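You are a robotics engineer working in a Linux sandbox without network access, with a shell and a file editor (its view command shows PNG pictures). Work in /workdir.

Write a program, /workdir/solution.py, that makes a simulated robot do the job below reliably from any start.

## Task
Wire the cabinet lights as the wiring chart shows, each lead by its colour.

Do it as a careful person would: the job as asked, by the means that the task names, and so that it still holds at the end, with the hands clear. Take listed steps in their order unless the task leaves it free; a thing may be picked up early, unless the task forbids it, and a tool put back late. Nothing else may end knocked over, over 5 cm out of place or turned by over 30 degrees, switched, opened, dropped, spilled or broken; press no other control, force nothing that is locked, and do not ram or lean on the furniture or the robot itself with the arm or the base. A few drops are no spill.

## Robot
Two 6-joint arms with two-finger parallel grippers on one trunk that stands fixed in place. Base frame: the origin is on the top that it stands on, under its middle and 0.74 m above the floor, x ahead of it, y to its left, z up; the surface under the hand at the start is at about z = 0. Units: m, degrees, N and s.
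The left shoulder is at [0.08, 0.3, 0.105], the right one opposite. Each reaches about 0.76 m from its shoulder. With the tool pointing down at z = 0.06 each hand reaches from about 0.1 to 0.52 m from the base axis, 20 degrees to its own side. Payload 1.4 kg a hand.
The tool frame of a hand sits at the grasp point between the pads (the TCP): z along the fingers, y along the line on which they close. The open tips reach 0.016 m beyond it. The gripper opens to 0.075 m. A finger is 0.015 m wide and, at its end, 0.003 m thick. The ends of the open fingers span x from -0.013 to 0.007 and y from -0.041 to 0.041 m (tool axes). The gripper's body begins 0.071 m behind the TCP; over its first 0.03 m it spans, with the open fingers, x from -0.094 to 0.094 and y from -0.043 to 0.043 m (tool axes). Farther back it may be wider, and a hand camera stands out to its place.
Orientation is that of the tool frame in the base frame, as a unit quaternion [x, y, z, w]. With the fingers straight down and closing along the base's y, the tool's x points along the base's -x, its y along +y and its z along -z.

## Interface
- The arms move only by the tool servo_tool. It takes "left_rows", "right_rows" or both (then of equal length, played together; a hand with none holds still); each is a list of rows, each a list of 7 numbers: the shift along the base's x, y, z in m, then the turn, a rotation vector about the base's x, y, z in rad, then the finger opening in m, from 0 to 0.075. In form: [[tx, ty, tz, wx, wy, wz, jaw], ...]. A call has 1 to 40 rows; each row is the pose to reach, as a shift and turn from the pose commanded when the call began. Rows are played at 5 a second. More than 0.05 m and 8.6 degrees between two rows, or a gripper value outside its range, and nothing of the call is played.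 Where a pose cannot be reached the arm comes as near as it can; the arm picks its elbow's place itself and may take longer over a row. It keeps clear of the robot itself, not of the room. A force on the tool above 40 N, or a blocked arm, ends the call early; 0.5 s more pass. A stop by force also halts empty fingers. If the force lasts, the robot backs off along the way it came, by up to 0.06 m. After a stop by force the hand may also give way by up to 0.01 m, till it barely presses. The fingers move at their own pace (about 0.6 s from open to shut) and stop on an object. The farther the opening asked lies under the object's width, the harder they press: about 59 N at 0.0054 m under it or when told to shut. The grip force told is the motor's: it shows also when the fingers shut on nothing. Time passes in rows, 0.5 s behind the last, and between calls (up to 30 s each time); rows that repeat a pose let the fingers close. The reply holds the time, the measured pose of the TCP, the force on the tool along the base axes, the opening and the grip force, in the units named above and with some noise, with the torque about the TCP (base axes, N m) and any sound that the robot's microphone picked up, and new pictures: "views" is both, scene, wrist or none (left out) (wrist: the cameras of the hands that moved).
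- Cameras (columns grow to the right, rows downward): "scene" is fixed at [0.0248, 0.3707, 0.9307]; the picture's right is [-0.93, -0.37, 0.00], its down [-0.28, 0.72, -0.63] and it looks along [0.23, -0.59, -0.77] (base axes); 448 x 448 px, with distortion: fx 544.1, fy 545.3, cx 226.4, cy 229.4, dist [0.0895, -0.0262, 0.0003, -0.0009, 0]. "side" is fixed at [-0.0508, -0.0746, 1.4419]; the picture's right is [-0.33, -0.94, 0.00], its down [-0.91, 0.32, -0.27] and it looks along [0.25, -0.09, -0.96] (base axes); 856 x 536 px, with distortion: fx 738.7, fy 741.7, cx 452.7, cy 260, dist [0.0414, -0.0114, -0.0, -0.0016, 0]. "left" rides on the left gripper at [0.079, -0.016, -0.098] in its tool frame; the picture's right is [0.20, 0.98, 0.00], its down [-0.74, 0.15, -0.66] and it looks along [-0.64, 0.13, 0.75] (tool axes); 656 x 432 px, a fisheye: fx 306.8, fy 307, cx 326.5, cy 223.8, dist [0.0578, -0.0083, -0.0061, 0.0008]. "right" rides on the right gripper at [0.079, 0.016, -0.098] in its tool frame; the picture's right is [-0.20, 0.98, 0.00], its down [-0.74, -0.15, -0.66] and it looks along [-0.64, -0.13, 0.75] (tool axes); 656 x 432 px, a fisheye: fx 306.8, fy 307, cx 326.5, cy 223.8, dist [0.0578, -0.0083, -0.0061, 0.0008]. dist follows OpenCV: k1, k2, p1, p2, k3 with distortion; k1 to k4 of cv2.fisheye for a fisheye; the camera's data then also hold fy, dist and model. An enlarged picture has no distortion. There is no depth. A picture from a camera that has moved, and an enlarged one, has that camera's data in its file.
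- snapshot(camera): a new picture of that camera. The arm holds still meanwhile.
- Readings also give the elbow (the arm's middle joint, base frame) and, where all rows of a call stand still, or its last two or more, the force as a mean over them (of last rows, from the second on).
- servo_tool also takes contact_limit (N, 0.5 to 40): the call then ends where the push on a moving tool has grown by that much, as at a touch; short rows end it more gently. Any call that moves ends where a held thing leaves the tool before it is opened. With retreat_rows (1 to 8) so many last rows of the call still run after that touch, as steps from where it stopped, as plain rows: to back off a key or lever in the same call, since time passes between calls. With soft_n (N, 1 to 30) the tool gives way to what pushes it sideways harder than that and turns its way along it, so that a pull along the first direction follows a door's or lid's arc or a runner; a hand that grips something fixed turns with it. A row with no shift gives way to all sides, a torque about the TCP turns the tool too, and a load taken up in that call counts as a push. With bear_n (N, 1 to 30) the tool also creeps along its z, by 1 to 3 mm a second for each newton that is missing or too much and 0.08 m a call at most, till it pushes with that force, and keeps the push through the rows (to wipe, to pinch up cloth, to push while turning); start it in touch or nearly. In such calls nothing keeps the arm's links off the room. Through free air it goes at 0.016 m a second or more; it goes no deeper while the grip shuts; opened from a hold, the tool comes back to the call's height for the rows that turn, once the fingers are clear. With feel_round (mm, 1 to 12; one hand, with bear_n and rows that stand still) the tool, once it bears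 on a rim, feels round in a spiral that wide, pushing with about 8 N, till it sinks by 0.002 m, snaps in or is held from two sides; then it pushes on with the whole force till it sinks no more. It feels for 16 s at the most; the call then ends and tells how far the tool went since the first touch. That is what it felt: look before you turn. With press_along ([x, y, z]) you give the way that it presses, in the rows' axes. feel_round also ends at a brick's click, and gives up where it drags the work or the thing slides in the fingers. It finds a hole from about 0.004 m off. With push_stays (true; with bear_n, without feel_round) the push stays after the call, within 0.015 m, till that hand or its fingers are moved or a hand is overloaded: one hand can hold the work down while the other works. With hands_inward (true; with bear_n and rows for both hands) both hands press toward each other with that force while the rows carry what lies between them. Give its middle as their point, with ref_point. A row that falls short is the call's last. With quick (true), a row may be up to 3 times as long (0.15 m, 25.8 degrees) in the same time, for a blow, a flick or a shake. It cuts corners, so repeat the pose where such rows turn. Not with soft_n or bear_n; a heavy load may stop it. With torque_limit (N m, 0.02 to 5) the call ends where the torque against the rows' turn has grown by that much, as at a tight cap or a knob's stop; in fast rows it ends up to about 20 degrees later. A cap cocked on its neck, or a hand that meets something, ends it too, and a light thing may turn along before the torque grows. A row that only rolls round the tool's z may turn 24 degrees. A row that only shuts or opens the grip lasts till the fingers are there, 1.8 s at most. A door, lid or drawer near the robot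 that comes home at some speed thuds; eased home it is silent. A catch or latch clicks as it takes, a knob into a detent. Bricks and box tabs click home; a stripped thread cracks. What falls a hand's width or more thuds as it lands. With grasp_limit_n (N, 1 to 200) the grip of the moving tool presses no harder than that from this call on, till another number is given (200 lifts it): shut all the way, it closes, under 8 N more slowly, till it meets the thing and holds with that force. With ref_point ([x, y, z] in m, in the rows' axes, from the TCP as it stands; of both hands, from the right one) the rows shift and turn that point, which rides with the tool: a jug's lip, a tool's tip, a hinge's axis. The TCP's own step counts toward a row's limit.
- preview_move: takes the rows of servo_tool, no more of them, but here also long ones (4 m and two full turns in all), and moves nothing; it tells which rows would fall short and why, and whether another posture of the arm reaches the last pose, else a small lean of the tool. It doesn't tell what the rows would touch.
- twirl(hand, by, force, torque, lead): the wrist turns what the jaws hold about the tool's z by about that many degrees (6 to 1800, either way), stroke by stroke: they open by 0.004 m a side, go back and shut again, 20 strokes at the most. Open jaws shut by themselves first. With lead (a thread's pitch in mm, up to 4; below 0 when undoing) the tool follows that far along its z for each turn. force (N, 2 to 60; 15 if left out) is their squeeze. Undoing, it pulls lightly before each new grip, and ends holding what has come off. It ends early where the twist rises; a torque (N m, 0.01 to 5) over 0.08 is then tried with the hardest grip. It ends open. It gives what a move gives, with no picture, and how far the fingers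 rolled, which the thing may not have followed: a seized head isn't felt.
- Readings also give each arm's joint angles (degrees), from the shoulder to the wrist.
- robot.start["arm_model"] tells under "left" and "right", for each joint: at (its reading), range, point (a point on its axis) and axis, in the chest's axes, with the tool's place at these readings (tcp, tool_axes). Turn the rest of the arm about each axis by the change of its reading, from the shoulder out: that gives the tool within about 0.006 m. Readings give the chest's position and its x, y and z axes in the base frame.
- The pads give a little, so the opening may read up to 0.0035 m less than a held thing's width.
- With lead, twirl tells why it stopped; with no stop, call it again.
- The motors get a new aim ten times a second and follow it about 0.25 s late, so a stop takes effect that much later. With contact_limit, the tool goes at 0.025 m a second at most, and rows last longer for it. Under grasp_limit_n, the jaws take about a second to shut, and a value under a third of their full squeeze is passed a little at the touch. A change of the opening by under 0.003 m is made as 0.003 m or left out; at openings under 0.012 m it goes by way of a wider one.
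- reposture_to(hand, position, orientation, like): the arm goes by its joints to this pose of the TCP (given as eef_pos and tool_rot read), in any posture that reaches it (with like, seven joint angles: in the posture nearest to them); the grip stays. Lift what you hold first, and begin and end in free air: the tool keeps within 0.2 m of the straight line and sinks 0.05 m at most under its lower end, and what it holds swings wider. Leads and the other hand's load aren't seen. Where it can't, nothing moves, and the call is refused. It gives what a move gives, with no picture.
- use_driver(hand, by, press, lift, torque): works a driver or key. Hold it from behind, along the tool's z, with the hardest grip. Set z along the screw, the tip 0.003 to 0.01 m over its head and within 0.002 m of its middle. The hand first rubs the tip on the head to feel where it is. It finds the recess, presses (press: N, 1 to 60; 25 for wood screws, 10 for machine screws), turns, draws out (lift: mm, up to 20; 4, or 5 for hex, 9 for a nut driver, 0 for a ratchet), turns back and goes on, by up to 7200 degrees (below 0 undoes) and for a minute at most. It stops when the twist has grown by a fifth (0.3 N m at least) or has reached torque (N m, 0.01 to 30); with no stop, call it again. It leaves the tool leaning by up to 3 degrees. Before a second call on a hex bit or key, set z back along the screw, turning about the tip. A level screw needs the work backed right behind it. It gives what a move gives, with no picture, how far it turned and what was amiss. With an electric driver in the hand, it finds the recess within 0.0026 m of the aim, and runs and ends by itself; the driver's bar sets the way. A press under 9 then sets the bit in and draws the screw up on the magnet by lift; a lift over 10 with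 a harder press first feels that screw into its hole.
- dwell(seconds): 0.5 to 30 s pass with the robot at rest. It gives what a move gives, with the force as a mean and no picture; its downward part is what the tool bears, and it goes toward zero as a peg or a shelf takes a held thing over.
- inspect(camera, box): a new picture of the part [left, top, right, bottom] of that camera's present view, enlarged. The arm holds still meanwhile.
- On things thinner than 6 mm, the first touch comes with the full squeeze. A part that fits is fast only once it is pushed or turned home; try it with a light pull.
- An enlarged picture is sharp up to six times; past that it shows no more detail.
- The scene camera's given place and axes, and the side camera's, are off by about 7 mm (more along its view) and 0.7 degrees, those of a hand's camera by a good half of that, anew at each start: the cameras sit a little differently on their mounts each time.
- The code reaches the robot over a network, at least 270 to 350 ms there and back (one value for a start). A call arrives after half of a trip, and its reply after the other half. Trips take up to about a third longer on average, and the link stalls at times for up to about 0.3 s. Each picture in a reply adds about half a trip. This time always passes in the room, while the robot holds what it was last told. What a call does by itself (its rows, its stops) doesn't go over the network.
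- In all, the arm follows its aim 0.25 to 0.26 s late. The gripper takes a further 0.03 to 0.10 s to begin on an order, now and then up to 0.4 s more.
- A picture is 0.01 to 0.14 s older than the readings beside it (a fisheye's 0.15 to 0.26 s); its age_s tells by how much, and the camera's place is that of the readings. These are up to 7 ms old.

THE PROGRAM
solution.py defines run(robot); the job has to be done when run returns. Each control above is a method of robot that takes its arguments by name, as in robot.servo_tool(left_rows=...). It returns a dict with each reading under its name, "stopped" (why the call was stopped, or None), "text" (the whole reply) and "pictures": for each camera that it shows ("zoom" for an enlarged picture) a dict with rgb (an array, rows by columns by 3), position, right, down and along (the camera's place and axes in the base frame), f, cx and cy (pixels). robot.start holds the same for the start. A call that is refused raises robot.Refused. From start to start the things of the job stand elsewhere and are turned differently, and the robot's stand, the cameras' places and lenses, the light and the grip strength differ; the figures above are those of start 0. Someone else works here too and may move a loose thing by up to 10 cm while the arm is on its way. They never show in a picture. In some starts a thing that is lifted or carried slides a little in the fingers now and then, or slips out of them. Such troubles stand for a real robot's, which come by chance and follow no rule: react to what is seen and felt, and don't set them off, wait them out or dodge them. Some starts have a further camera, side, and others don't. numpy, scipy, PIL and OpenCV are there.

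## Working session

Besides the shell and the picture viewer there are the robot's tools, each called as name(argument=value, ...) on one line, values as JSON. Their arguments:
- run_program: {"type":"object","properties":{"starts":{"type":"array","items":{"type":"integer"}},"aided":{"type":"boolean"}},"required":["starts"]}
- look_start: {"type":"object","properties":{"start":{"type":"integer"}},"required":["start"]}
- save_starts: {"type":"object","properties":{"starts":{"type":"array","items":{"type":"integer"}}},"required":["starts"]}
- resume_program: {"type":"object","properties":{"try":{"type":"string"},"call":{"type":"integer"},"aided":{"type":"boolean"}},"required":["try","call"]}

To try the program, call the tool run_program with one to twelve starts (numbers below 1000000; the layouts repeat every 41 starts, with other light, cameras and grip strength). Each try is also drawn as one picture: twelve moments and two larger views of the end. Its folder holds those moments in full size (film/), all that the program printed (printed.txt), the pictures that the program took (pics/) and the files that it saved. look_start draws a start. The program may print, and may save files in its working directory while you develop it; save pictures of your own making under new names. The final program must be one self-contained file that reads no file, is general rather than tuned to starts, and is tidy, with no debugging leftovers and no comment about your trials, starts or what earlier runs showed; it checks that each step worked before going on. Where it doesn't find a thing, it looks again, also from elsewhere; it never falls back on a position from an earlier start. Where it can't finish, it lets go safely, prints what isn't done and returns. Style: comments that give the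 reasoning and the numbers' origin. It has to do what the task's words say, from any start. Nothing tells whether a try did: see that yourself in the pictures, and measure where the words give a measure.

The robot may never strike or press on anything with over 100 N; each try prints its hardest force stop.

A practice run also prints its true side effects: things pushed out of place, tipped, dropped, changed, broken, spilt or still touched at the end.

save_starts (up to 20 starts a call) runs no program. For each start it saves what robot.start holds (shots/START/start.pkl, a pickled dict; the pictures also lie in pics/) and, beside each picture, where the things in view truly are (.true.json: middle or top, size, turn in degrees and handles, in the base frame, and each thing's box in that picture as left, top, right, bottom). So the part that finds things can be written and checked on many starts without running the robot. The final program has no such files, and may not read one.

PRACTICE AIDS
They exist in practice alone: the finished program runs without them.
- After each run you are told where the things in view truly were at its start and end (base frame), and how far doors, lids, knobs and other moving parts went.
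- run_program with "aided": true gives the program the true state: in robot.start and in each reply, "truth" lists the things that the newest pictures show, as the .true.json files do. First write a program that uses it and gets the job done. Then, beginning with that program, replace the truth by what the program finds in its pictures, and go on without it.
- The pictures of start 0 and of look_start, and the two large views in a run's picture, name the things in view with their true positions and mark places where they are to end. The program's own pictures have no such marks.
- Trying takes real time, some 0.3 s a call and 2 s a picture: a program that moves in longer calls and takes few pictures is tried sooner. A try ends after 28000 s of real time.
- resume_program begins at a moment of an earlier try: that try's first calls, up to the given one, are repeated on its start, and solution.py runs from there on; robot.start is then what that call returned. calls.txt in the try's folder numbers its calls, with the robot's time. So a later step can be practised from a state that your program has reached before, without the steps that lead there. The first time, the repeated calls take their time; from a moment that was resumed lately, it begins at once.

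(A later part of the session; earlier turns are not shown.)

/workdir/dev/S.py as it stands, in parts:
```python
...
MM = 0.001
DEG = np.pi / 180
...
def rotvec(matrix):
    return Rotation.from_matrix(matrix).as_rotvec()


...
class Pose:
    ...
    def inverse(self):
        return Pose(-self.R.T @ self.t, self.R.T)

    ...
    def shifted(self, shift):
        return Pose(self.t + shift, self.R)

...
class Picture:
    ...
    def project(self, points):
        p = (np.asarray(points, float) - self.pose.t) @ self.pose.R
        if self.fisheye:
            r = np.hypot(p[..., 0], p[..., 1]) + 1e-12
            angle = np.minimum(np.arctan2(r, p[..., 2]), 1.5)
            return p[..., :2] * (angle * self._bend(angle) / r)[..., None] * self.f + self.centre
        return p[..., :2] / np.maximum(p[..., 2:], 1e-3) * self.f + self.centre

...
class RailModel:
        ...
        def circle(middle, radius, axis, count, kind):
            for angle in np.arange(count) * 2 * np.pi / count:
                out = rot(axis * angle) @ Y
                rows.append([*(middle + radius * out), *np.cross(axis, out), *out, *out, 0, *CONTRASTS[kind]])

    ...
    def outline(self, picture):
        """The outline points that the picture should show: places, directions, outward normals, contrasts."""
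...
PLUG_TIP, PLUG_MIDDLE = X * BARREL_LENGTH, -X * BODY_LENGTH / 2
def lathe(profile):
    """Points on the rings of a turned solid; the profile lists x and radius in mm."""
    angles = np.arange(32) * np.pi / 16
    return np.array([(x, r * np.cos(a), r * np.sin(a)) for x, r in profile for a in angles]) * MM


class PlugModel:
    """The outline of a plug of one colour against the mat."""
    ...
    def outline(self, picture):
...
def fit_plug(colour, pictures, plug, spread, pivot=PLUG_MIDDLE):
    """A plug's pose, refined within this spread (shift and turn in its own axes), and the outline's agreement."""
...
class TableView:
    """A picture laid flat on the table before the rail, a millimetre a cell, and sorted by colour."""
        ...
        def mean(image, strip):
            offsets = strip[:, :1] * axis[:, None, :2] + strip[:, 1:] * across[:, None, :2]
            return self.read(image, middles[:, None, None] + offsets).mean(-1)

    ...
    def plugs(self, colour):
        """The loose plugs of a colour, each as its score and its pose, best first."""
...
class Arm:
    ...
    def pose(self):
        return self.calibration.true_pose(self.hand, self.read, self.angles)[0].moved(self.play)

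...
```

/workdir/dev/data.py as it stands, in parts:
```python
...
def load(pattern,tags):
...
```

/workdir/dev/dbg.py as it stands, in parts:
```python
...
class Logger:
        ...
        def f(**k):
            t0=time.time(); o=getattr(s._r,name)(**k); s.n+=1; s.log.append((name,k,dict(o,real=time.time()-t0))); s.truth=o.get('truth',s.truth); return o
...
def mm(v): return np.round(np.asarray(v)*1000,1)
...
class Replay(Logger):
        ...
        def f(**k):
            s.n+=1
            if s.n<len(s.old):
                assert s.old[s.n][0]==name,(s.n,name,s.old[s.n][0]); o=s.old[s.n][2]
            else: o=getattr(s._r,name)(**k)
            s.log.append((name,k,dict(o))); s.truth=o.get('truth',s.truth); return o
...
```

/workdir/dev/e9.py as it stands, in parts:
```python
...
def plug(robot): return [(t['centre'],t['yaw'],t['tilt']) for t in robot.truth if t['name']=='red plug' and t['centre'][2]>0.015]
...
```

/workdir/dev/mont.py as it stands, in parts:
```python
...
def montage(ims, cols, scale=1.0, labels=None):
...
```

```bash
cd /workdir && cat parts/p6_arm.py dev/dbg.py dev/e10.py dev/data.py dev/build.sh
```

```text
# ---------------------------------------------------------------------------
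# Moving and looking
# ---------------------------------------------------------------------------

WIDE_OPEN = 0.075


def heading_of(pose):
    """Where the hand faces: at right angles to the line on which the fingers close."""
    return np.arctan2(-pose.R[0, 1], pose.R[1, 1])


class Arm:
    """One arm. Poses given to it and by it are true ones in the rail's frame."""

    def __init__(self, robot, calibration, hand):
        self.robot, self.calibration, self.hand = robot, calibration, hand
        self.chain = calibration.chains[hand]
        self.note(robot.start)
        self.aim = self.read  # the pose last commanded, from which rows count
        self.jaw = self.opening
        self.play = np.zeros(6)  # what the last look showed beyond the calibration

    def note(self, reply):
        self.read = read_pose(reply, self.hand)
        self.angles = np.array(reply[self.hand + "_joint angles"])[Chain.JOINTS] * DEG
        self.opening = reply[self.hand + "_grip_width"]
        self.force = np.array(reply[self.hand + "_wrist_force"])

    def pose(self):
        return self.calibration.true_pose(self.hand, self.read, self.angles)[0].moved(self.play)

    def reaches(self, target, spare=5 * DEG):
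        """Whether the pose is in reach with every joint that far from its stops."""
        _, angles, reached = self.calibration.reading_for(self.hand, target)
        return reached and min((angles - self.chain.low).min(), (self.chain.high - angles).min()) > spare

    def play_rows(self, steps, **options):
        """Plays steps (shift and turn from the commanded pose, base frame) as rows."""
        rows = [[*map(float, step), self.jaw] for step in steps]
        reply = self.robot.servo_tool(**{self.hand + "_rows": rows}, **options)
        self.note(reply)
        self.aim = self.read if reply["stopped"] else self.aim.moved(steps[-1])
        return reply

    def move(self, *targets, pace=0.035, **options):
        """Goes through the poses on straight lines, easing into and out of each leg; pace is m a row."""
        poses, last, angles = [], self.aim, self.angles
        for target in targets:
            goal, angles, _ = self.calibration.reading_for(self.hand, target, angles)
            # The heading turns the way that the wrist allows: never through the robot's back.
            swing = heading_of(goal) - heading_of(last)
            tilt = rotvec(rot(-Z * swing) @ goal.R @ last.R.T)
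            rows = max(np.linalg.norm(goal.t - last.t) / pace, (abs(swing) + np.linalg.norm(tilt)) / (6 * DEG))
            rows = int(np.ceil(1.25 * rows + 0.5))
            for share in np.arange(1, rows + 1) / rows:
                share = share - 0.25 * np.sin(2 * np.pi * share) / (2 * np.pi)
                poses.append(Pose(last.t + share * (goal.t - last.t), rot(Z * swing * share) @ rot(tilt * share) @ last.R))
            last = goal
        self.play = np.zeros(6)
        poses.append(last)  # a row at rest, so that a picture taken next is not of the way there
        while poses:
            steps = [self.aim.step_to(pose) for pose in poses[:40]]
            far = [i for i, step in enumerate(steps) if np.linalg.norm(step[3:]) > 2.5]
            steps = steps[:far[0]] if far else steps
            reply, poses = self.play_rows(steps, **options), poses[len(steps):]
            if reply["stopped"]:
                break
        return reply

    def shift(self, step, pace=0.01, rest=0, **options):
        """Moves by a small shift and turn, given in the rail's axes, from where the hand is commanded."""
        R = self.calibration.rail().R
        step = np.r_[R @ step[:3], R @ step[3:]] if len(step) == 6 else np.r_[R @ step, 0, 0, 0]
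        rows = int(max(1, np.ceil(np.linalg.norm(step[:3]) / pace), np.ceil(np.linalg.norm(step[3:]) / (4 * DEG))))
        return self.play_rows([step * min(i / rows, 1) for i in range(1, rows + rest + 1)], **options)

    def settle(self, target, within, tries=4):
        """Works off what friction has left of the way to a near pose. True once within so many m."""
        for _ in range(tries):
            miss = self.pose().step_to(target)
            if np.linalg.norm(miss[:3]) < within and np.linalg.norm(miss[3:]) < 1.0 * DEG:
                return True
            if self.shift(miss)["stopped"]:
                break
        return np.linalg.norm(self.pose().t - target.t) < within

    def set_jaw(self, opening, **options):
        self.jaw = opening
        return self.play_rows([np.zeros(6)], **options)

    def take(self, about=None, size=None):
        """A new picture: the whole view, or size pixels of it round a point in the tool's frame, enlarged."""
        if about is None:
            picture = Picture(self.robot.snapshot(camera=self.hand)["pictures"][self.hand])
        else:
            wide = Picture(self.robot.start["pictures"][self.hand])
            wide.pose = self.calibration.mount(self.hand)
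            limit = np.array(wide.rgb.shape[1::-1]) - size / 2
            middle = np.clip(wide.project(about), size / 2, limit)
            box = [int(round(v)) for v in (*(middle - size / 2), *(middle + size / 2))]
            picture = Picture(self.robot.inspect(camera=self.hand, box=box)["pictures"]["zoom"])
        self.read = picture.pose @ self.calibration.mounts[self.hand].inverse()
        return picture

    def locate(self, pictures, held=False):
        """Places pictures from this pose by the rail in them, and learns from it. True if the rail was seen."""
        calibration = self.calibration
        tool, effect = calibration.true_pose(self.hand, self.read, self.angles)
        camera = tool @ calibration.mount(self.hand)
        part = calibration.part[self.hand].start + 12
        margin = 0.015 + 12 * np.sqrt(calibration.spread[part + 1, part + 1])  # wider while the mount is unsure
        for picture in pictures:
            picture.pose = camera
            blank_out_hand(picture, tool, self.opening, margin)
        prior = effect @ calibration.spread @ effect.T + np.diag(calibration.PLAY ** 2)
        step, posterior, agreement = fit_outline(RAIL, pictures, camera, tool.t, prior)
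        self.agreement, self.surprise = agreement, step @ np.linalg.solve(prior, step)
        # True fits agree with 0.65 to 0.95 of the outline; fits on the wrong edges stay under 0.45.
        seen = agreement > 0.5 and self.surprise < 60
        self.play = np.zeros(6)
        if seen:
            calibration.learn(effect, prior, step, posterior)
            camera = camera.moved(step, tool.t)
            self.play = self.pose().step_to(camera @ calibration.mount(self.hand).inverse())
        for picture in pictures:
            picture.pose = camera
        return seen


import pickle, time
class Logger:
    def __init__(s,robot):
        s._r=robot; s.start=robot.start; s.Refused=robot.Refused; s.log=[('start',{},dict(robot.start))]; s.truth=robot.start.get('truth'); s.n=0
    def __getattr__(s,name):
        def f(**k):
            t0=time.time(); o=getattr(s._r,name)(**k); s.n+=1; s.log.append((name,k,dict(o,real=time.time()-t0))); s.truth=o.get('truth',s.truth); return o
        return f
    def save(s): pickle.dump(s.log,open('log.pkl','wb'))
def mm(v): return np.round(np.asarray(v)*1000,1)
def dg(v): return np.round(np.asarray(v)/DEG,1)
class Replay(Logger):
    """answers the first n calls from an earlier log, then goes live"""
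    def __init__(s,robot,run,n):
        s.old=pickle.load(open(f'/workdir/runs/{run}/log.pkl','rb'))[:n+1]
        s._r=robot; s.start=s.old[0][2]; s.Refused=robot.Refused; s.log=[s.old[0]]; s.truth=s.start.get('truth'); s.n=0
    def __getattr__(s,name):
        def f(**k):
            s.n+=1
            if s.n<len(s.old):
                assert s.old[s.n][0]==name,(s.n,name,s.old[s.n][0]); o=s.old[s.n][2]
            else: o=getattr(s._r,name)(**k)
            s.log.append((name,k,dict(o))); s.truth=o.get('truth',s.truth); return o
        return f
def brief(o,h):
    return ' | '.join(l for l in o['text'].split('\n') if not l.startswith(('chest','left' if h=='right' else 'right',h+'_joint',h+'_elbow',h+' joints',h+'_tool_rot')))
def run(robot):
    import sys,traceback
    robot=Logger(robot); out=sys.stdout; sys.stdout=open('out.txt','w'); t0=time.time()
    try: run2(robot)
    except Exception: traceback.print_exc(file=sys.stdout); out.write(traceback.format_exc()[-600:])
    finally:
        sys.stdout.flush(); sys.stdout=out; robot.save(); print('real',round(time.time()-t0),'cpu',round(time.process_time()))
np.set_printoptions(suppress=True,linewidth=200)
def grip(lean,flip=False):
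    R=tool_axes(np.pi*flip,lean); return Pose(np.array([-2 if flip else -22,0,-5])*MM-R@FINGER_TIP,R)
def view_pose(arm,spot):
    base=arm.calibration.rail().inverse()(arm.chain.points[0]); radial=np.arctan2(*(spot-base)[1::-1])
    for height,lean,share in ((0.23,0,0),(0.23,0,0.5),(0.23,10,0.5),(0.2,0,0.5),(0.2,10,1),(0.2,20,1),(0.2,30,1)):
        R=tool_axes(share*radial,lean*DEG); d=R@np.array([-np.sin(18*DEG),0,np.cos(18*DEG)])
        eye=spot-d*height/-d[2]; P=Pose(eye-R@np.array([0.079,0,-0.098]),R)
        if arm.reaches(P,2*DEG): print('view',height,lean,share); return P
def run2(robot):
    C=Calibration(robot.start); arms={h:Arm(robot,C,h) for h in HANDS}
    robot.notes=N=[]
    ps={h:Picture(robot.start['pictures'][h]) for h in HANDS}
    for h in HANDS: blank_out_hand(ps[h],arms[h].read,0.075,0.04)
    C.state[:3]=search_rail(list(ps.values()))[0]
    for h in HANDS: print(arms[h].locate([ps[h]]),round(arms[h].agreement,2))
    home={h:arms[h].pose() for h in HANDS}
    seen={}
    def look(a,tag,z=None,extra=None):
        n0=robot.n+1
        ps=[a.take()]; tr=robot.truth
        ps+=([a.take(*z)] if z else []); ok=a.locate(ps)
        print(tag,ok,round(a.agreement,2),round(a.surprise,1),mm(a.play[:3]),dg(a.play[3:]))
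        N.append(dict(tag=tag,n=n0,k=len(ps),hand=a.hand,cam=(ps[0].pose.t,ps[0].pose.R),tool=(a.pose().t,a.pose().R),opening=a.opening,state=C.state.copy(),truth=tr,extra=extra))
        return tr
    try:
      for h,ys in (('left',(0.3,0.1)),('right',(-0.3,-0.1))):
        a=arms[h]
        for i,y in enumerate(ys):
            P=view_pose(a,np.array([-0.17,y,0]))
            if P is None: print('no view',h,y); continue
            o=a.move(P)
            if 'reach' in o['text']: print(brief(o,h)[-300:])
            if i==0: print('tips',C.learn_fingertips(h,a.take(FINGER_TIP,220),a.opening))
            for t in look(a,'survey'):
                if 'plug' in t['name']: seen[(t['name'],tuple(t['centre']))]=t
        P=Pose([-0.08,0.0,0.15],tool_axes(0,50*DEG))
        for hd,y in ((0,0),(-20,0.1),(20,-0.1)):
            P=Pose([-0.08,y,0.15],tool_axes(hd*DEG,50*DEG))
            if a.reaches(P) and (hd<=0 if h=='left' else hd>=0):
                a.move(P); look(a,'chart'); break
        a.move(home[h])
      for col in ('black','grey','white'):
        done=False
        for t in [t for t in seen.values() if t['name']==col+' plug']:
            hd=(t['yaw']+90)*DEG-C.state[2]; c=C.rail().inverse()(t['centre']); R=rot(Z*hd); c[2]=0.006
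            plug=Pose(c+13*MM*R@X,R); G=plug@grip(22*DEG)
            a=arms['left' if t['centre'][1]>0 else 'right']
            if not a.reaches(G) or not a.reaches(G.shifted(Z*0.06)): continue
            a.jaw=0.03
            H=G.shifted(Z*0.03)
            goal=C.reading_for(a.hand,G)[0]
            pv=robot.preview_move(**{a.hand+'_rows':[[*map(float,a.aim.step_to(goal)),0.03]]}); print({k:v for k,v in pv.items() if k not in('truth','pictures')})
            a.move(G.shifted(Z*0.07),H); look(a,'hover',(np.array([-5,0,35])*MM,200),col)
            a.move(G.shifted(Z*0.004),pace=0.01); a.settle(G,0.001)
            a.set_jaw(0.0); held=a.pose().inverse()@plug; print(col,a.opening)
            a.move(G.shifted(Z*0.024-X*0.03),pace=0.015); look(a,'held',(np.array([-5,0,15])*MM,150),(col,held.t,held.R))
            a.move(G.shifted(Z*0.002),pace=0.01); a.set_jaw(0.03); a.move(G.shifted(Z*0.07),home[a.hand]); break
    finally: pickle.dump(N,open('notes.pkl','wb'))
from S import *
import pickle,glob
np.set_printoptions(suppress=True,linewidth=200,precision=2)
def load(pattern,tags):
    for r in sorted(glob.glob('/workdir/runs/'+pattern)):
        try: N=pickle.load(open(r+'/notes.pkl','rb'))
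        except FileNotFoundError: continue
        L=pickle.load(open(r+'/log.pkl','rb'))
        for n in N:
            if n['tag'] not in tags: continue
            ps=[Picture(list(L[n['n']+i][2]['pictures'].values())[0]) for i in range(n['k'])]
            tool=Pose(*n['tool'])
            for p in ps: p.pose=Pose(*n['cam']); blank_out_hand(p,tool,n['opening'],0.02)
            rail=Pose([*n['state'][:2],0],rot(Z*n['state'][2]))
            T=[]
            for t in n['truth'] or []:
                if 'plug' in t['name']:
                    R=rot(Z*((t['yaw']+90)*DEG-n['state'][2])); T.append((t['name'].split()[0],Pose(rail.inverse()(t['centre'])+13*MM*R@X,R)))
            yield r.split('/')[-1],n,ps,tool,T
def top(p,cell=1*MM,xs=(-0.4,0.06),ys=(-0.45,0.45),z=0.006):
    x,y=np.arange(*xs,cell),np.arange(*ys,cell)
    g=np.stack(np.broadcast_arrays(x[:,None],y[None],z),-1); px=p.project(g).astype(np.float32)
    return cv2.remap(p.rgb,px,None,cv2.INTER_LINEAR)*p.sees(px)[...,None].astype(np.uint8)
#!/bin/bash
cd /workdir; cat parts/p*.py > dev/S.py; cat dev/S.py dev/dbg.py "$@" > solution.py
```

```bash
cd /workdir && cat dev/e9.py dev/t11.py dev/mont.py dev/truth.py; ls runs
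```

```text
np.set_printoptions(suppress=True,linewidth=200)
K=np.array([240,240,240,20,10,10.])
def run(robot):
    robot=Replay(robot,'007_start0',31)
    try: run2(robot)
    finally: robot.save()
def plug(robot): return [(t['centre'],t['yaw'],t['tilt']) for t in robot.truth if t['name']=='red plug' and t['centre'][2]>0.015]
def run2(robot):
    C,a,look,T=prefix(robot)
    ax=C.rail().R[:,0]
    P0=a.read; tip=P0.inverse()(P0.t+ax*0.023-Z*0.014)
    def state(o,tag):
        q,_=a.chain.solve(a.read,a.angles); qc,_=a.chain.solve(a.aim,q); tool,_,J=a.chain.forward(q)
        W=np.r_[o['right_wrist_force'],o['right_wrist_torque']]
        s=P0.step_to(a.read)
        print(tag,'d',mm(a.read(tip)-P0(tip)),dg(s[3:]),'F',W[:3],'tau',(-J.T@W).round(2),'Kdq',(K*(qc-q)).round(2),plug(robot),o['stopped'],[l for l in o['text'].split('\n') if not l.startswith(('time','left','right','chest'))])
    def press(P,F,rows=3,**kw):
        q,_=a.chain.solve(P,a.angles); tool,_,J=a.chain.forward(q)
        tau=J.T@np.r_[F,np.cross(P.R@tip,F)]
        cmd=P.moved(tool.step_to(a.chain.forward(q+tau/K)[0]))
        step=a.aim.step_to(cmd)
        return a.play_rows([step*min(1,(i+1)/rows) for i in range(rows+1)],**kw)
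    P0=P0.shifted(Y*0.0023+Z*0.0008)
    D=lambda: mm(a.read(tip)-P0(tip))
    def cmd(P,F):
        q,_=a.chain.solve(P,a.angles); tool,_,J=a.chain.forward(q)
        tau=J.T@np.r_[F,np.cross(P.R@tip,F)]
        return P.moved(tool.step_to(a.chain.forward(q+tau/K)[0]))
    offs=[(r*np.cos(t),r*np.sin(t)) for r in (3.0,4.5) for t in np.arange(6)*np.pi/3+r]
    for y,z in offs:
        P=P0.shifted(np.array([0,y,z])*MM)
        press(P.shifted(ax*0.000),ax*0,rows=4); press(P.shifted(ax*0.009),ax*0,rows=2); d0=D()
        press(P.shifted(ax*0.0125),ax*4,rows=3); d1=D()
        c=a.aim; t=np.arange(1,39)/38
        r=(1.5+5*t)*MM; ang=t*2*np.pi*3.5
        a.play_rows([np.r_[0,ri*np.cos(ai),ri*np.sin(ai),0,0,0] for ri,ai in zip(r,ang)]); d2=D()
        a.play_rows([a.aim.step_to(c.shifted(Y*0.006))]*2); d3=D()
        o=a.play_rows([a.aim.step_to(c)]*2,views='scene'); d4=D()
        print(round(y,1),round(z,1),d0,d1,d2,d3,d4,plug(robot))
        press(P.shifted(ax*0.012),ax*0,rows=3)
from data import *
from mont import montage
import time,sys
ims=[];lab=[];E=[]
for r,n,ps,tool,T in load(sys.argv[1],('survey','hover')):
    t0=time.time(); V=TableView(ps[0]); out=[]
    for c in COLOURS:
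        F=V.plugs(c); used=set()
        for cc,P in T:
            if cc!=c: continue
            d=[np.linalg.norm(f(PLUG_MIDDLE)-P(PLUG_MIDDLE)) for s,f in F]
            vis=V.read(V.seen.astype(np.float32),P(np.array([[0,0,0],[-24,0,0],[-12,8,0],[-12,-8,0]])*MM)).min()>0.5
            if d and min(d)<0.025:
                k=int(np.argmin(d)); used.add(k); a=P.step_to(F[k][1])[5]/DEG; E.append((c,F[k][0],a))
                if abs(a)>12: out.append(f'{c} ANG {a:.0f} s{F[k][0]:.2f} vis{vis}')
            elif vis: out.append(f'{c} MISS {P.t[:2]}')
        out+=[f'{c} FALSE {F[k][0]:.2f} {F[k][1].t[:2]}' for k in range(len(F)) if k not in used]
    if out:
        print(r,n['tag'],n['n'],out,round(time.time()-t0,2))
        m=V.maps; im=np.dstack([m['grey']+m['white'],m['black']+m['white'],m['red']+m['white']])*200+V.seen[...,None]*40
        ims.append(np.clip(im,0,255).astype(np.uint8)[::-1,::-1]); lab.append(f"{r} {n['n']}")
for c in COLOURS:
    e=np.array([x[1:] for x in E if x[0]==c]); print(c,len(e),np.percentile(e[:,0],[0,10,50]),np.percentile(abs(e[:,1]),[50,90]))
if ims: cv2.imwrite('dev/m.png',montage(ims[:9],3,0.8,lab))
import sys, cv2, numpy as np
def montage(ims, cols, scale=1.0, labels=None):
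    ims=[cv2.resize(i,None,fx=scale,fy=scale,interpolation=cv2.INTER_AREA if scale<1 else cv2.INTER_CUBIC) for i in ims]
    h=max(i.shape[0] for i in ims); w=max(i.shape[1] for i in ims)
    rows=(len(ims)+cols-1)//cols
    out=np.zeros((rows*h,cols*w,3),np.uint8)
    for k,i in enumerate(ims):
        if i.ndim==2: i=cv2.cvtColor(i,cv2.COLOR_GRAY2BGR)
        r,c=divmod(k,cols); out[r*h:r*h+i.shape[0],c*w:c*w+i.shape[1]]=i
        if labels: cv2.putText(out,str(labels[k]),(c*w+4,r*h+16),0,0.55,(0,255,255),2)
    return out
if __name__=='__main__':
    out,cols,scale=sys.argv[1],int(sys.argv[2]),float(sys.argv[3])
    fs=sys.argv[4:]
    cv2.imwrite(out,montage([cv2.imread(f) for f in fs],cols,scale,[f.replace('shots/','').replace('/pics/',' ').replace('.png','')[-22:] for f in fs]))
import json,glob,pickle,numpy as np
def truth(s):
    T={}
    for f in glob.glob(f'/workdir/shots/{s}/pics/*.true.json'):
        for t in json.load(open(f))['things']:
            T[(t['name'],tuple(t['centre']))]=t
    return list(T.values())
def start(s): return pickle.load(open(f'/workdir/shots/{s}/start.pkl','rb'))
if __name__=='__main__':
    names=set()
    for s in range(45):
        T=truth(s); d=start(s)
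        names|={t['name'] for t in T}
        ch=[t for t in T if t['name']=='wiring chart']
        o=f"{s:2d} ch {ch[0]['centre'][:2]} {ch[0]['yaw']:.0f}" if ch else f'{s}'
        for c in ['black','grey','red','white']:
            o+=' |'+c[0]+' '+' '.join(f"{t['centre'][0]*1000:.0f},{t['centre'][1]*1000:.0f},{t['yaw']+90:.0f}" for t in T if t['name']==c+' plug')
        print(o)
    print(names)
    for s in range(0,12):
        d=start(s); print(d['left_eef_pos'],d['right_eef_pos'],d['chest position'],[ (k,p['rgb'].shape[:2],p['f'],p['model']) for k,p in d['pictures'].items()])
004_start0
005_start0
006_start0
007_start0
008_start0
009_start0
010_start0
011_start0
012_start0
013_start0
014_start0
015_start0
017_start9
018_start1
018_start14
018_start25
018_start40
```

```bash
cd /workdir && ls runs/018_start1 runs/018_start1/pics | head -60; python dev/mont.py dev/m.png 2 1.0 start0/pics/000_side.png start0/pics/000_right.png shots/9/pics/*side.png shots/14/pics/*left.png 2>&1 | tail -1; ls shots/9/pics shots/14/pics
```

```text
runs/018_start1:
calls.txt
film
film.png
log.pkl
notes.pkl
out.txt
pics
printed.txt
solution.py

runs/018_start1/pics:
000_left.json
000_left.png
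000_right.json
000_right.png
000_scene.json
000_scene.png
000_side.json
000_side.png
002_zoom.json
002_zoom.png
003_left.json
003_left.png
006_left.json
006_left.png
008_left.json
008_left.png
012_zoom.json
012_zoom.png
013_right.json
013_right.png
016_right.json
016_right.png
018_right.json
018_right.png
023_left.json
023_left.png
024_zoom.json
024_zoom.png
034_left.json
034_left.png
035_zoom.json
035_zoom.png
043_left.json
043_left.png
044_zoom.json
044_zoom.png
052_left.json
052_left.png
053_zoom.json
053_zoom.png
060_right.json
060_right.png
061_zoom.json
061_zoom.png
067_right.json
067_right.png
068_zoom.json
068_zoom.png
shots/14/pics:
000_left.json
000_left.png
000_left.true.json
000_right.json
000_right.png
000_right.true.json
000_scene.json
000_scene.png
000_scene.true.json
000_side.json
000_side.png
000_side.true.json

shots/9/pics:
000_left.json
000_left.png
000_left.true.json
000_right.json
000_right.png
000_right.true.json
000_scene.json
000_scene.png
000_scene.true.json
000_side.json
000_side.png
000_side.true.json
```

View /workdir/start0/pics/000_side.png

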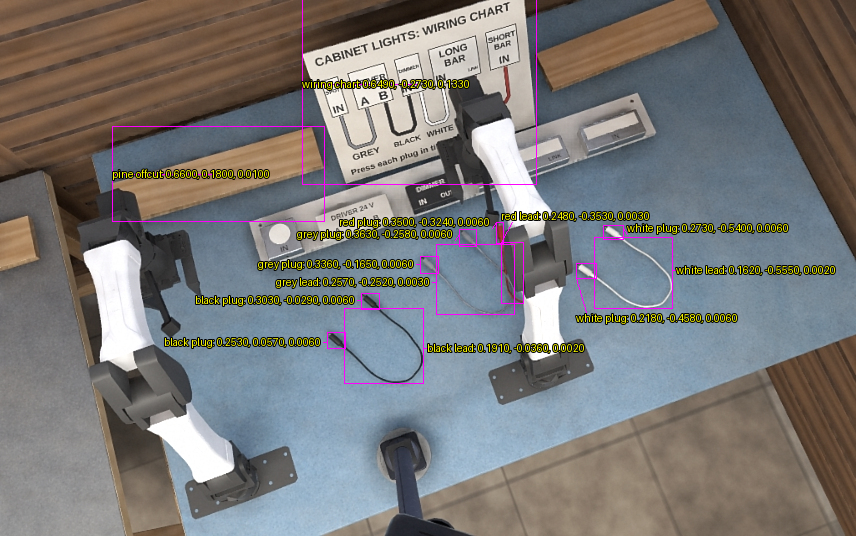

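```bash
cd /workdir && cat > dev/t12.py <<'EOF'
from data import *
from mont import montage
import time,sys
def draw(p,plug,colour,col=(0,255,0),im=None):
    cam=p.pose; p.pose=plug.inverse()@cam
    pts=PlugModel(colour).outline(p)[0]; px=p.project(pts); b=p.project(np.array([[0,0,0],[0.01,0,0]])); p.pose=cam
    for q in px: cv2.circle(im,tuple((q*16).astype(int)),12,col,-1,cv2.LINE_AA,4)
    cv2.circle(im,tuple((b[1]*16).astype(int)),30,(0,0,255),-1,cv2.LINE_AA,4)
ims=[];lab=[]
for r,n,ps,tool,T in load('01[78]*',('hover',)):
    c=n['extra']; V=TableView(ps[0]); F=V.plugs(c)
    if not F: print(r,c,'none'); continue
    s,P=min(F,key=lambda f:np.linalg.norm(f[1].t-tool.t))
    t0=time.time()
    Q,ag=fit_plug(c,ps[::-1],P,[2*MM,2*MM,0.3*MM,1e-4,2*DEG,4*DEG])
    d=P.inverse()@Q
    print(r,c,round(s,2),round(ag,2),mm(d.t) if 0 else np.round(d.t*1000,1),np.round(rotvec(d.R)/DEG,1),round(time.time()-t0,2))
    im=ps[1].rgb[...,::-1].copy(); draw(ps[1],Q,c,im=im); ims.append(im); lab.append(f'{r[-7:]} {ag:.2f}')
print(ims[0].shape)
cv2.imwrite('dev/m.png',montage(ims,4,0.8,lab))
EOF
cd dev && python t12.py 2>&1; cd ..; mv dev/dev/m.png dev/ 2>/dev/null; bash dev/build.sh; python dev/t12.py
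```

```text
017_start9 black 1.0 0.66 [-2.4  0.1  0.3] [ 0.  -0.5 -1.5] 0.21
017_start9 grey 0.95 0.46 [-4.  -1.1  0.3] [-0.  -0.7 -2.6] 0.2
017_start9 red 0.95 0.68 [-4.5  0.1 -0. ] [-0.  -0.2 -1.1] 0.2
017_start9 white 0.94 0.53 [-4.7  0.1  0.4] [-0.  -2.  -2.5] 0.2
018_start1 black 0.93 0.73 [-3.6  0.7  0.2] [-0.  -0.9 -0.1] 0.2
018_start1 grey 0.95 0.46 [-4.4 -0.7  0.4] [ 0.  -1.5 -2.4] 0.2
018_start1 white 1.0 0.45 [-4.2 -0.3  0.5] [ 0.  -2.   0.2] 0.21
018_start14 black 0.99 0.67 [-3.1 -0.3  0.1] [-0.  -1.   1.5] 0.2
018_start14 grey 0.69 0.36 [ 3.  -0.5 -0.1] [-0.   1.1 -1.4] 0.2
018_start14 white 0.99 0.46 [-4.5  0.9 -0.1] [-0.   0.6  0.1] 0.2
018_start25 black 1.0 0.6 [-2.7  0.9  0.3] [ 0.  -0.8  1.6] 0.2
018_start25 grey 0.99 0.45 [-4.  -0.6  0.4] [ 0.  -1.4 -0.7] 0.21
018_start25 white 0.99 0.45 [-5.   0.6 -0.1] [-0.   0.3 -0.1] 0.21
018_start40 black 0.98 0.59 [-1.1  0.5  0.2] [ 0.  -1.2  2.3] 0.21
018_start40 grey 0.96 0.37 [-4.4 -0.1  0.4] [ 0.  -1.9 -0.4] 0.21
018_start40 white 1.0 0.47 [-5.   0.1  0.3] [-0.  -1.2  1.7] 0.2
(656, 656, 3)
017_start9 black 1.0 0.66 [-2.4  0.1  0.3] [ 0.  -0.5 -1.5] 0.21
017_start9 grey 0.95 0.46 [-4.  -1.1  0.3] [-0.  -0.7 -2.6] 0.2
017_start9 red 0.95 0.68 [-4.5  0.1 -0. ] [-0.  -0.2 -1.1] 0.19
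017_start9 white 0.94 0.53 [-4.7  0.1  0.4] [-0.  -2.  -2.5] 0.2
018_start1 black 0.93 0.73 [-3.6  0.7  0.2] [-0.  -0.9 -0.1] 0.19
018_start1 grey 0.95 0.46 [-4.4 -0.7  0.4] [ 0.  -1.5 -2.4] 0.2
018_start1 white 1.0 0.45 [-4.2 -0.3  0.5] [ 0.  -2.   0.2] 0.19
018_start14 black 0.99 0.67 [-3.1 -0.3  0.1] [-0.  -1.   1.5] 0.21
018_start14 grey 0.69 0.36 [ 3.  -0.5 -0.1] [-0.   1.1 -1.4] 0.19
018_start14 white 0.99 0.46 [-4.5  0.9 -0.1] [-0.   0.6  0.1] 0.19
018_start25 black 1.0 0.6 [-2.7  0.9  0.3] [ 0.  -0.8  1.6] 0.19
018_start25 grey 0.99 0.45 [-4.  -0.6  0.4] [ 0.  -1.4 -0.7] 0.19
018_start25 white 0.99 0.45 [-5.   0.6 -0.1] [-0.   0.3 -0.1] 0.19
018_start40 black 0.98 0.59 [-1.1  0.5  0.2] [ 0.  -1.2  2.3] 0.19
018_start40 grey 0.96 0.37 [-4.4 -0.1  0.4] [ 0.  -1.9 -0.4] 0.19
018_start40 white 1.0 0.47 [-5.   0.1  0.3] [-0.  -1.2  1.7] 0.19
(656, 656, 3)
```

View /workdir/dev/m.png

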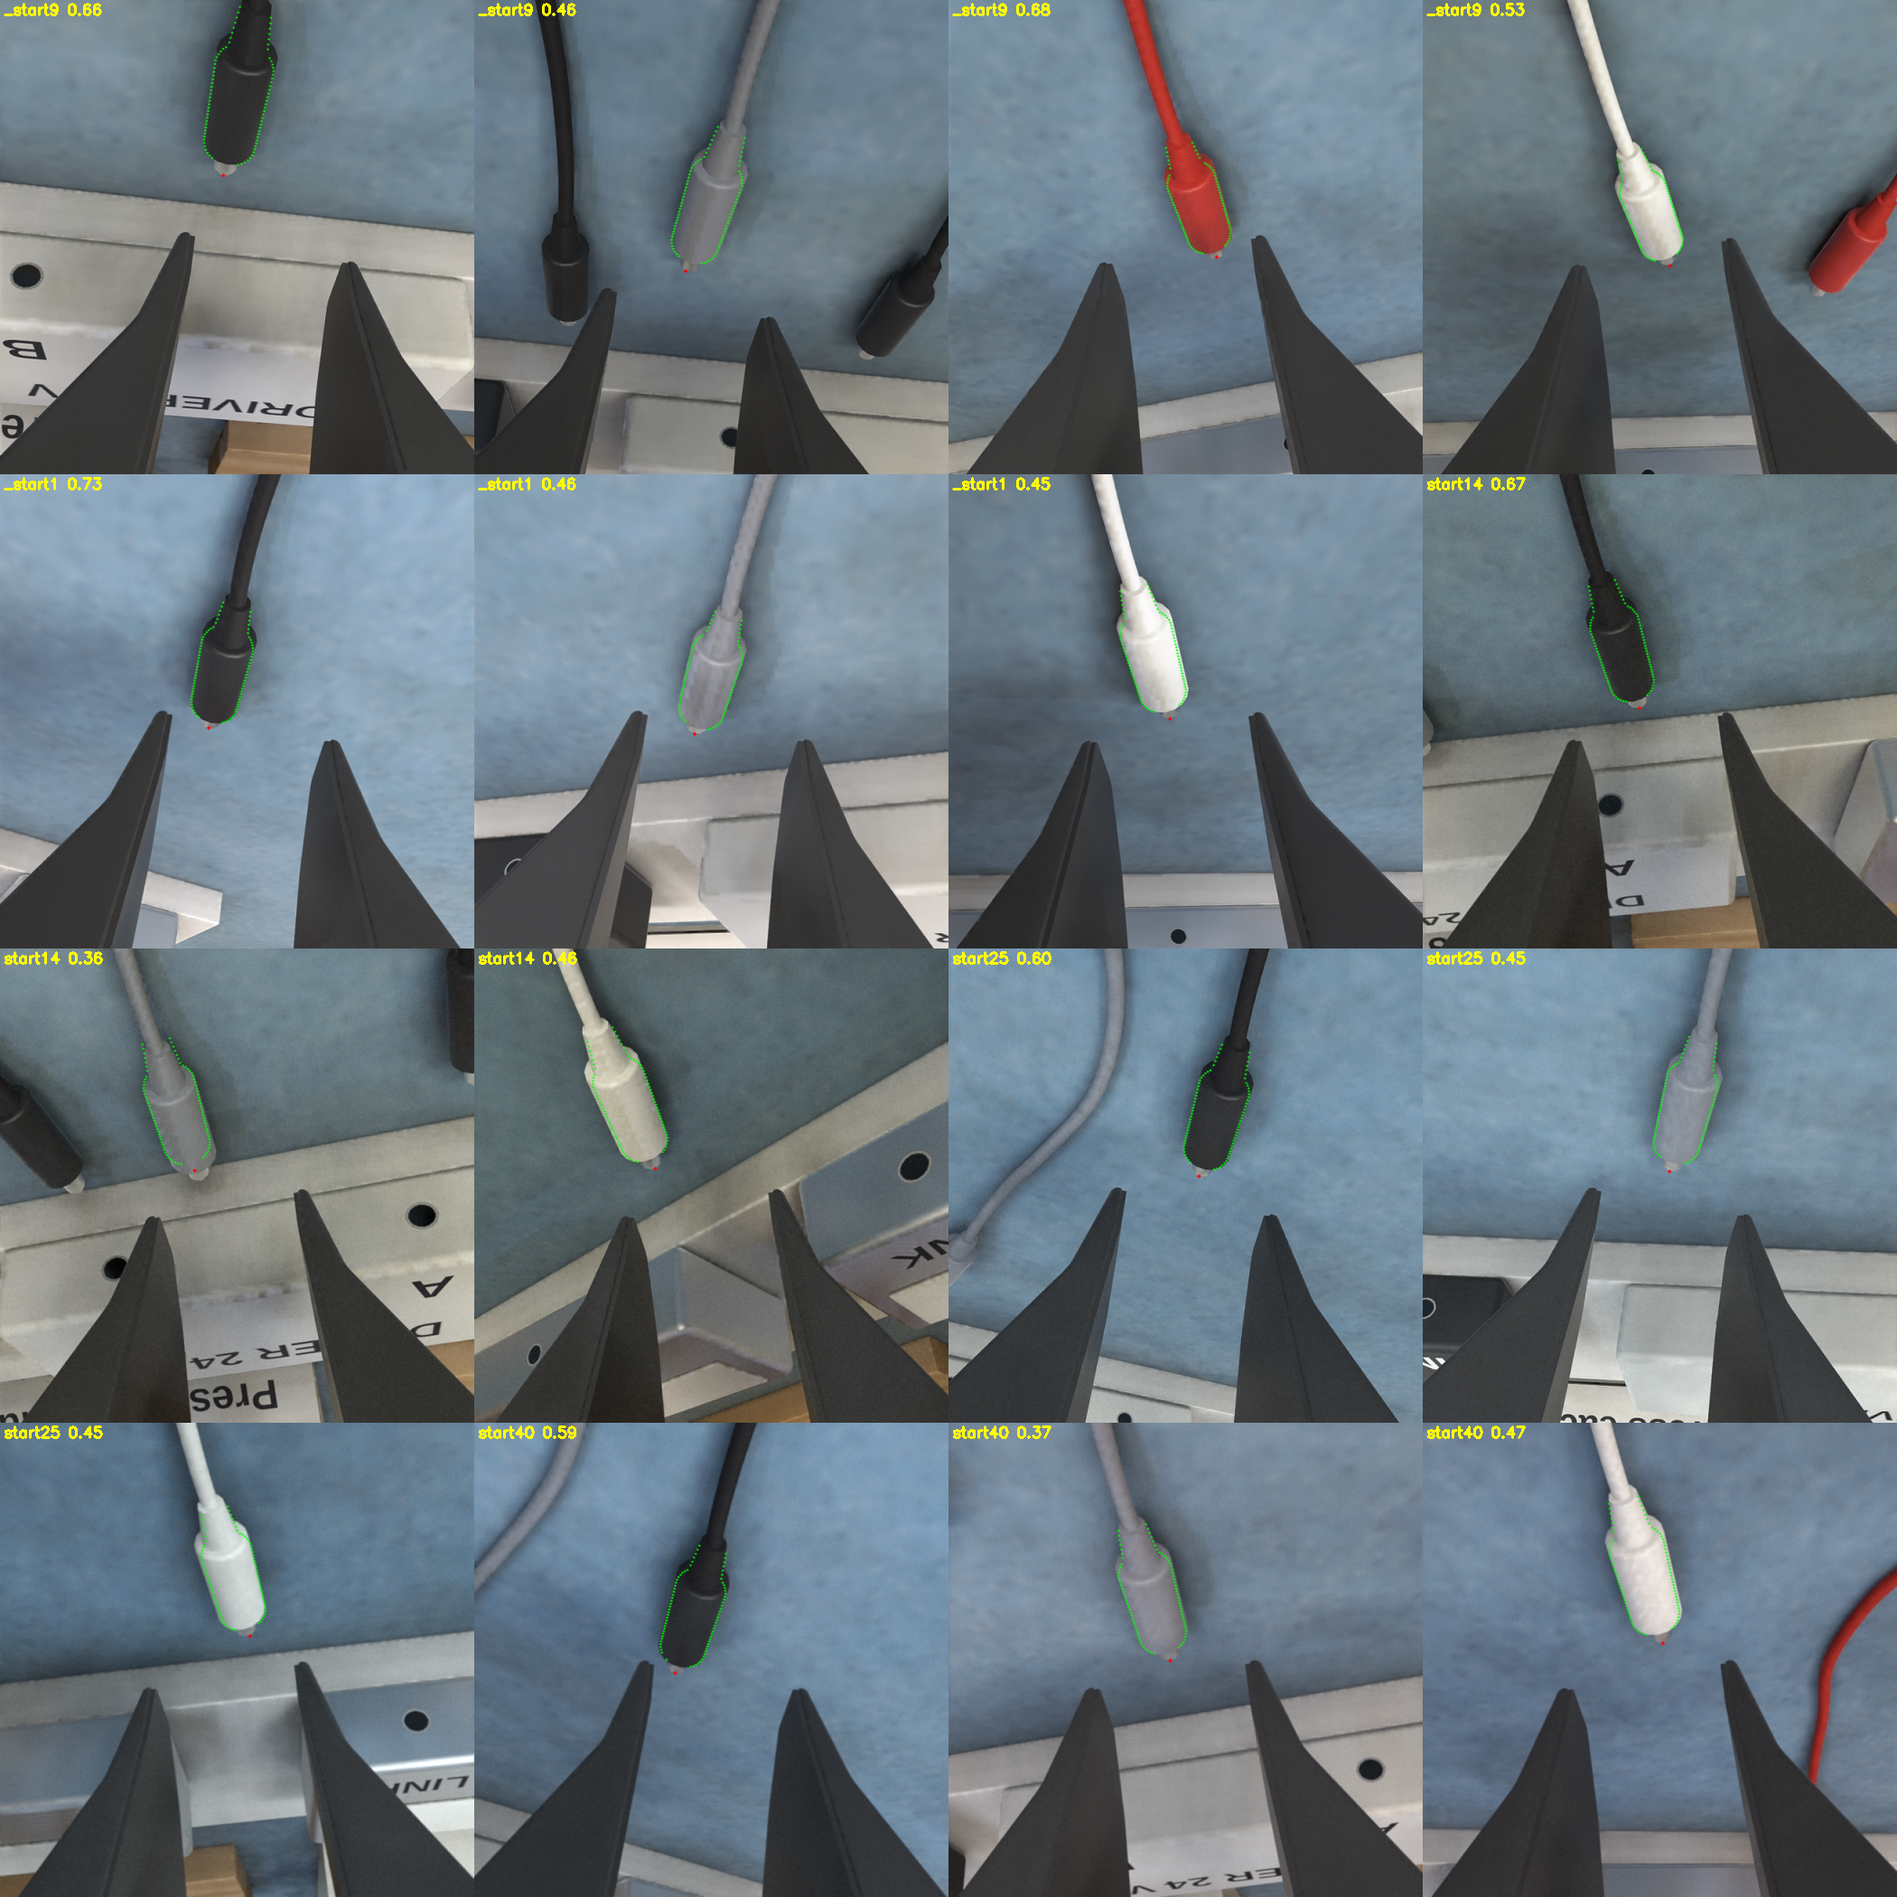

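```bash
cd /workdir && python - <<'EOF'
import json
T=json.load(open('shots/1/pics/000_side.true.json'))
for t in T['things']:
    if 'black' in t['name']: print(t)
EOF
cat > dev/t13.py <<'EOF'
from data import *
from mont import montage
import time,sys
D=[]
for r,n,ps,tool,T in load('01[78]*',('hover',)):
    c=n['extra']; V=TableView(ps[0]); F=V.plugs(c)
    s,P=min(F,key=lambda f:np.linalg.norm(f[1].t-tool.t)); D.append((c,ps,P))
def trial(L,R,S,r1,r2,ch=1.0):
    PlugModel.BODY=lathe([(0,R-0.8*ch),(-0.3*ch,R-0.25*ch),(-ch,R),(-L+ch,R),(-L+0.3*ch,R-0.25*ch),(-L,R-0.8*ch)])
    PlugModel.SLEEVE=lathe([(-L,r1),(-L-S,r2)]); PlugModel.CABLE=lathe([(-L-S+1,2.4),(-L-S-14,4.5)])
    A=[];Zs=[]
    for c,ps,P in D:
        Q,ag=fit_plug(c,ps[::-1],P.shifted(P.R@X*(L-24)/2*MM),[3*MM,2*MM,0.5*MM,1e-4,1*DEG,4*DEG]); A.append(ag); Zs.append((P.inverse()@Q).t*1000)
    print(L,R,S,r1,r2,ch,round(np.mean(A),3),round(min(A),2),np.median(Zs,0)); return np.mean(A)
for L in (24,26,28,30): trial(L,6,12,4.2,2.9)
EOF
python dev/t13.py
```

```text
{'name': 'black lead', 'centre': [0.2, 0.296, 0.002], 'corners': [[0.277, 0.361, 0.006], [0.143, 0.308, 0.002], [0.155, 0.253, 0.002], [0.28, 0.264, 0.006]], 'top_z': 0.006, 'box': [320, 151, 377, 228]}
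{'name': 'black plug', 'centre': [0.296, 0.369, 0.006], 'size': [0.012, 0.012, 0.046], 'yaw': -69.0, 'tilt': 90, 'foot_top_z': [0.0, 0.013], 'box': [336, 131, 344, 152]}
{'name': 'black plug', 'centre': [0.3, 0.269, 0.006], 'size': [0.012, 0.012, 0.046], 'yaw': -77.0, 'tilt': 90, 'foot_top_z': [0.0, 0.012], 'box': [375, 155, 384, 175]}
24 6 12 4.2 2.9 1.0 0.596 0.45 [-5.01  0.22  0.57]
26 6 12 4.2 2.9 1.0 0.632 0.44 [-4.96  0.24  0.79]
28 6 12 4.2 2.9 1.0 0.661 0.47 [-3.71  0.15  0.14]
30 6 12 4.2 2.9 1.0 0.551 0.43 [-1.24  0.12  0.33]
```

```bash
cd /workdir && sed -i '$d' dev/t13.py && cat >> dev/t13.py <<'EOF'
D=[(c,ps,P.shifted(-P.R@X*5*MM)) for c,ps,P in D]
p=[27,6,10,4.2,2.9,1.0]; st=[1,0.3,1.5,0.4,0.4,0.5]
import io,contextlib
def f(p):
    with contextlib.redirect_stdout(io.StringIO()): return trial(*p)
best=f(p)
for it in range(3):
    for k in range(6):
        for s in (1,-1):
            q=list(p); q[k]+=s*st[k]; v=f(q)
            if v>best: best,p=v,q; break
    st=[x*0.7 for x in st]; trial(*np.round(p,2))
EOF
python dev/t13.py
```

```text
27.0 6.3 10.0 4.2 2.9 1.0 0.773 0.52 [ 1.8   0.1  -0.71]
27.0 6.09 8.95 4.2 2.9 1.35 0.781 0.56 [0.4  0.26 0.76]
27.49 6.24 8.95 4.0 2.9 1.6 0.791 0.58 [1.39 0.24 0.04]
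```

```bash
cd /workdir && cat > dev/t14.py <<'EOF'
from data import *
from mont import montage
ims=[];lab=[]
for r,n,ps,tool,T in load('01[78]*',('survey','hover')):
    p=ps[0]; V=TableView(p)
    for c in ('black','white','red'):
        for s,P in V.plugs(c):
            d=P.inverse()(p.pose.t)-PLUG_MIDDLE
            if s>0.85 and abs(d[0])<0.12*d[2]:
                x,y=np.arange(-45,20,0.1)*MM,np.arange(-10,10,0.1)*MM
                g=np.stack(np.broadcast_arrays(x[None],y[:,None],0),-1); px=p.project(P(g)).astype(np.float32)
                im=cv2.remap(p.rgb[...,::-1],px,None,cv2.INTER_CUBIC).copy()
                for k in range(-40,20,2): cv2.line(im,((k+45)*10,0),((k+45)*10,25 if k%10==0 else 10),(0,255,255),1)
                ims.append(im); lab.append(f'   {d[2]:.2f}')
print(len(ims)); cv2.imwrite('dev/m.png',montage(ims[:12],2,1,None))
EOF
python dev/t14.py
```

```text
3
```

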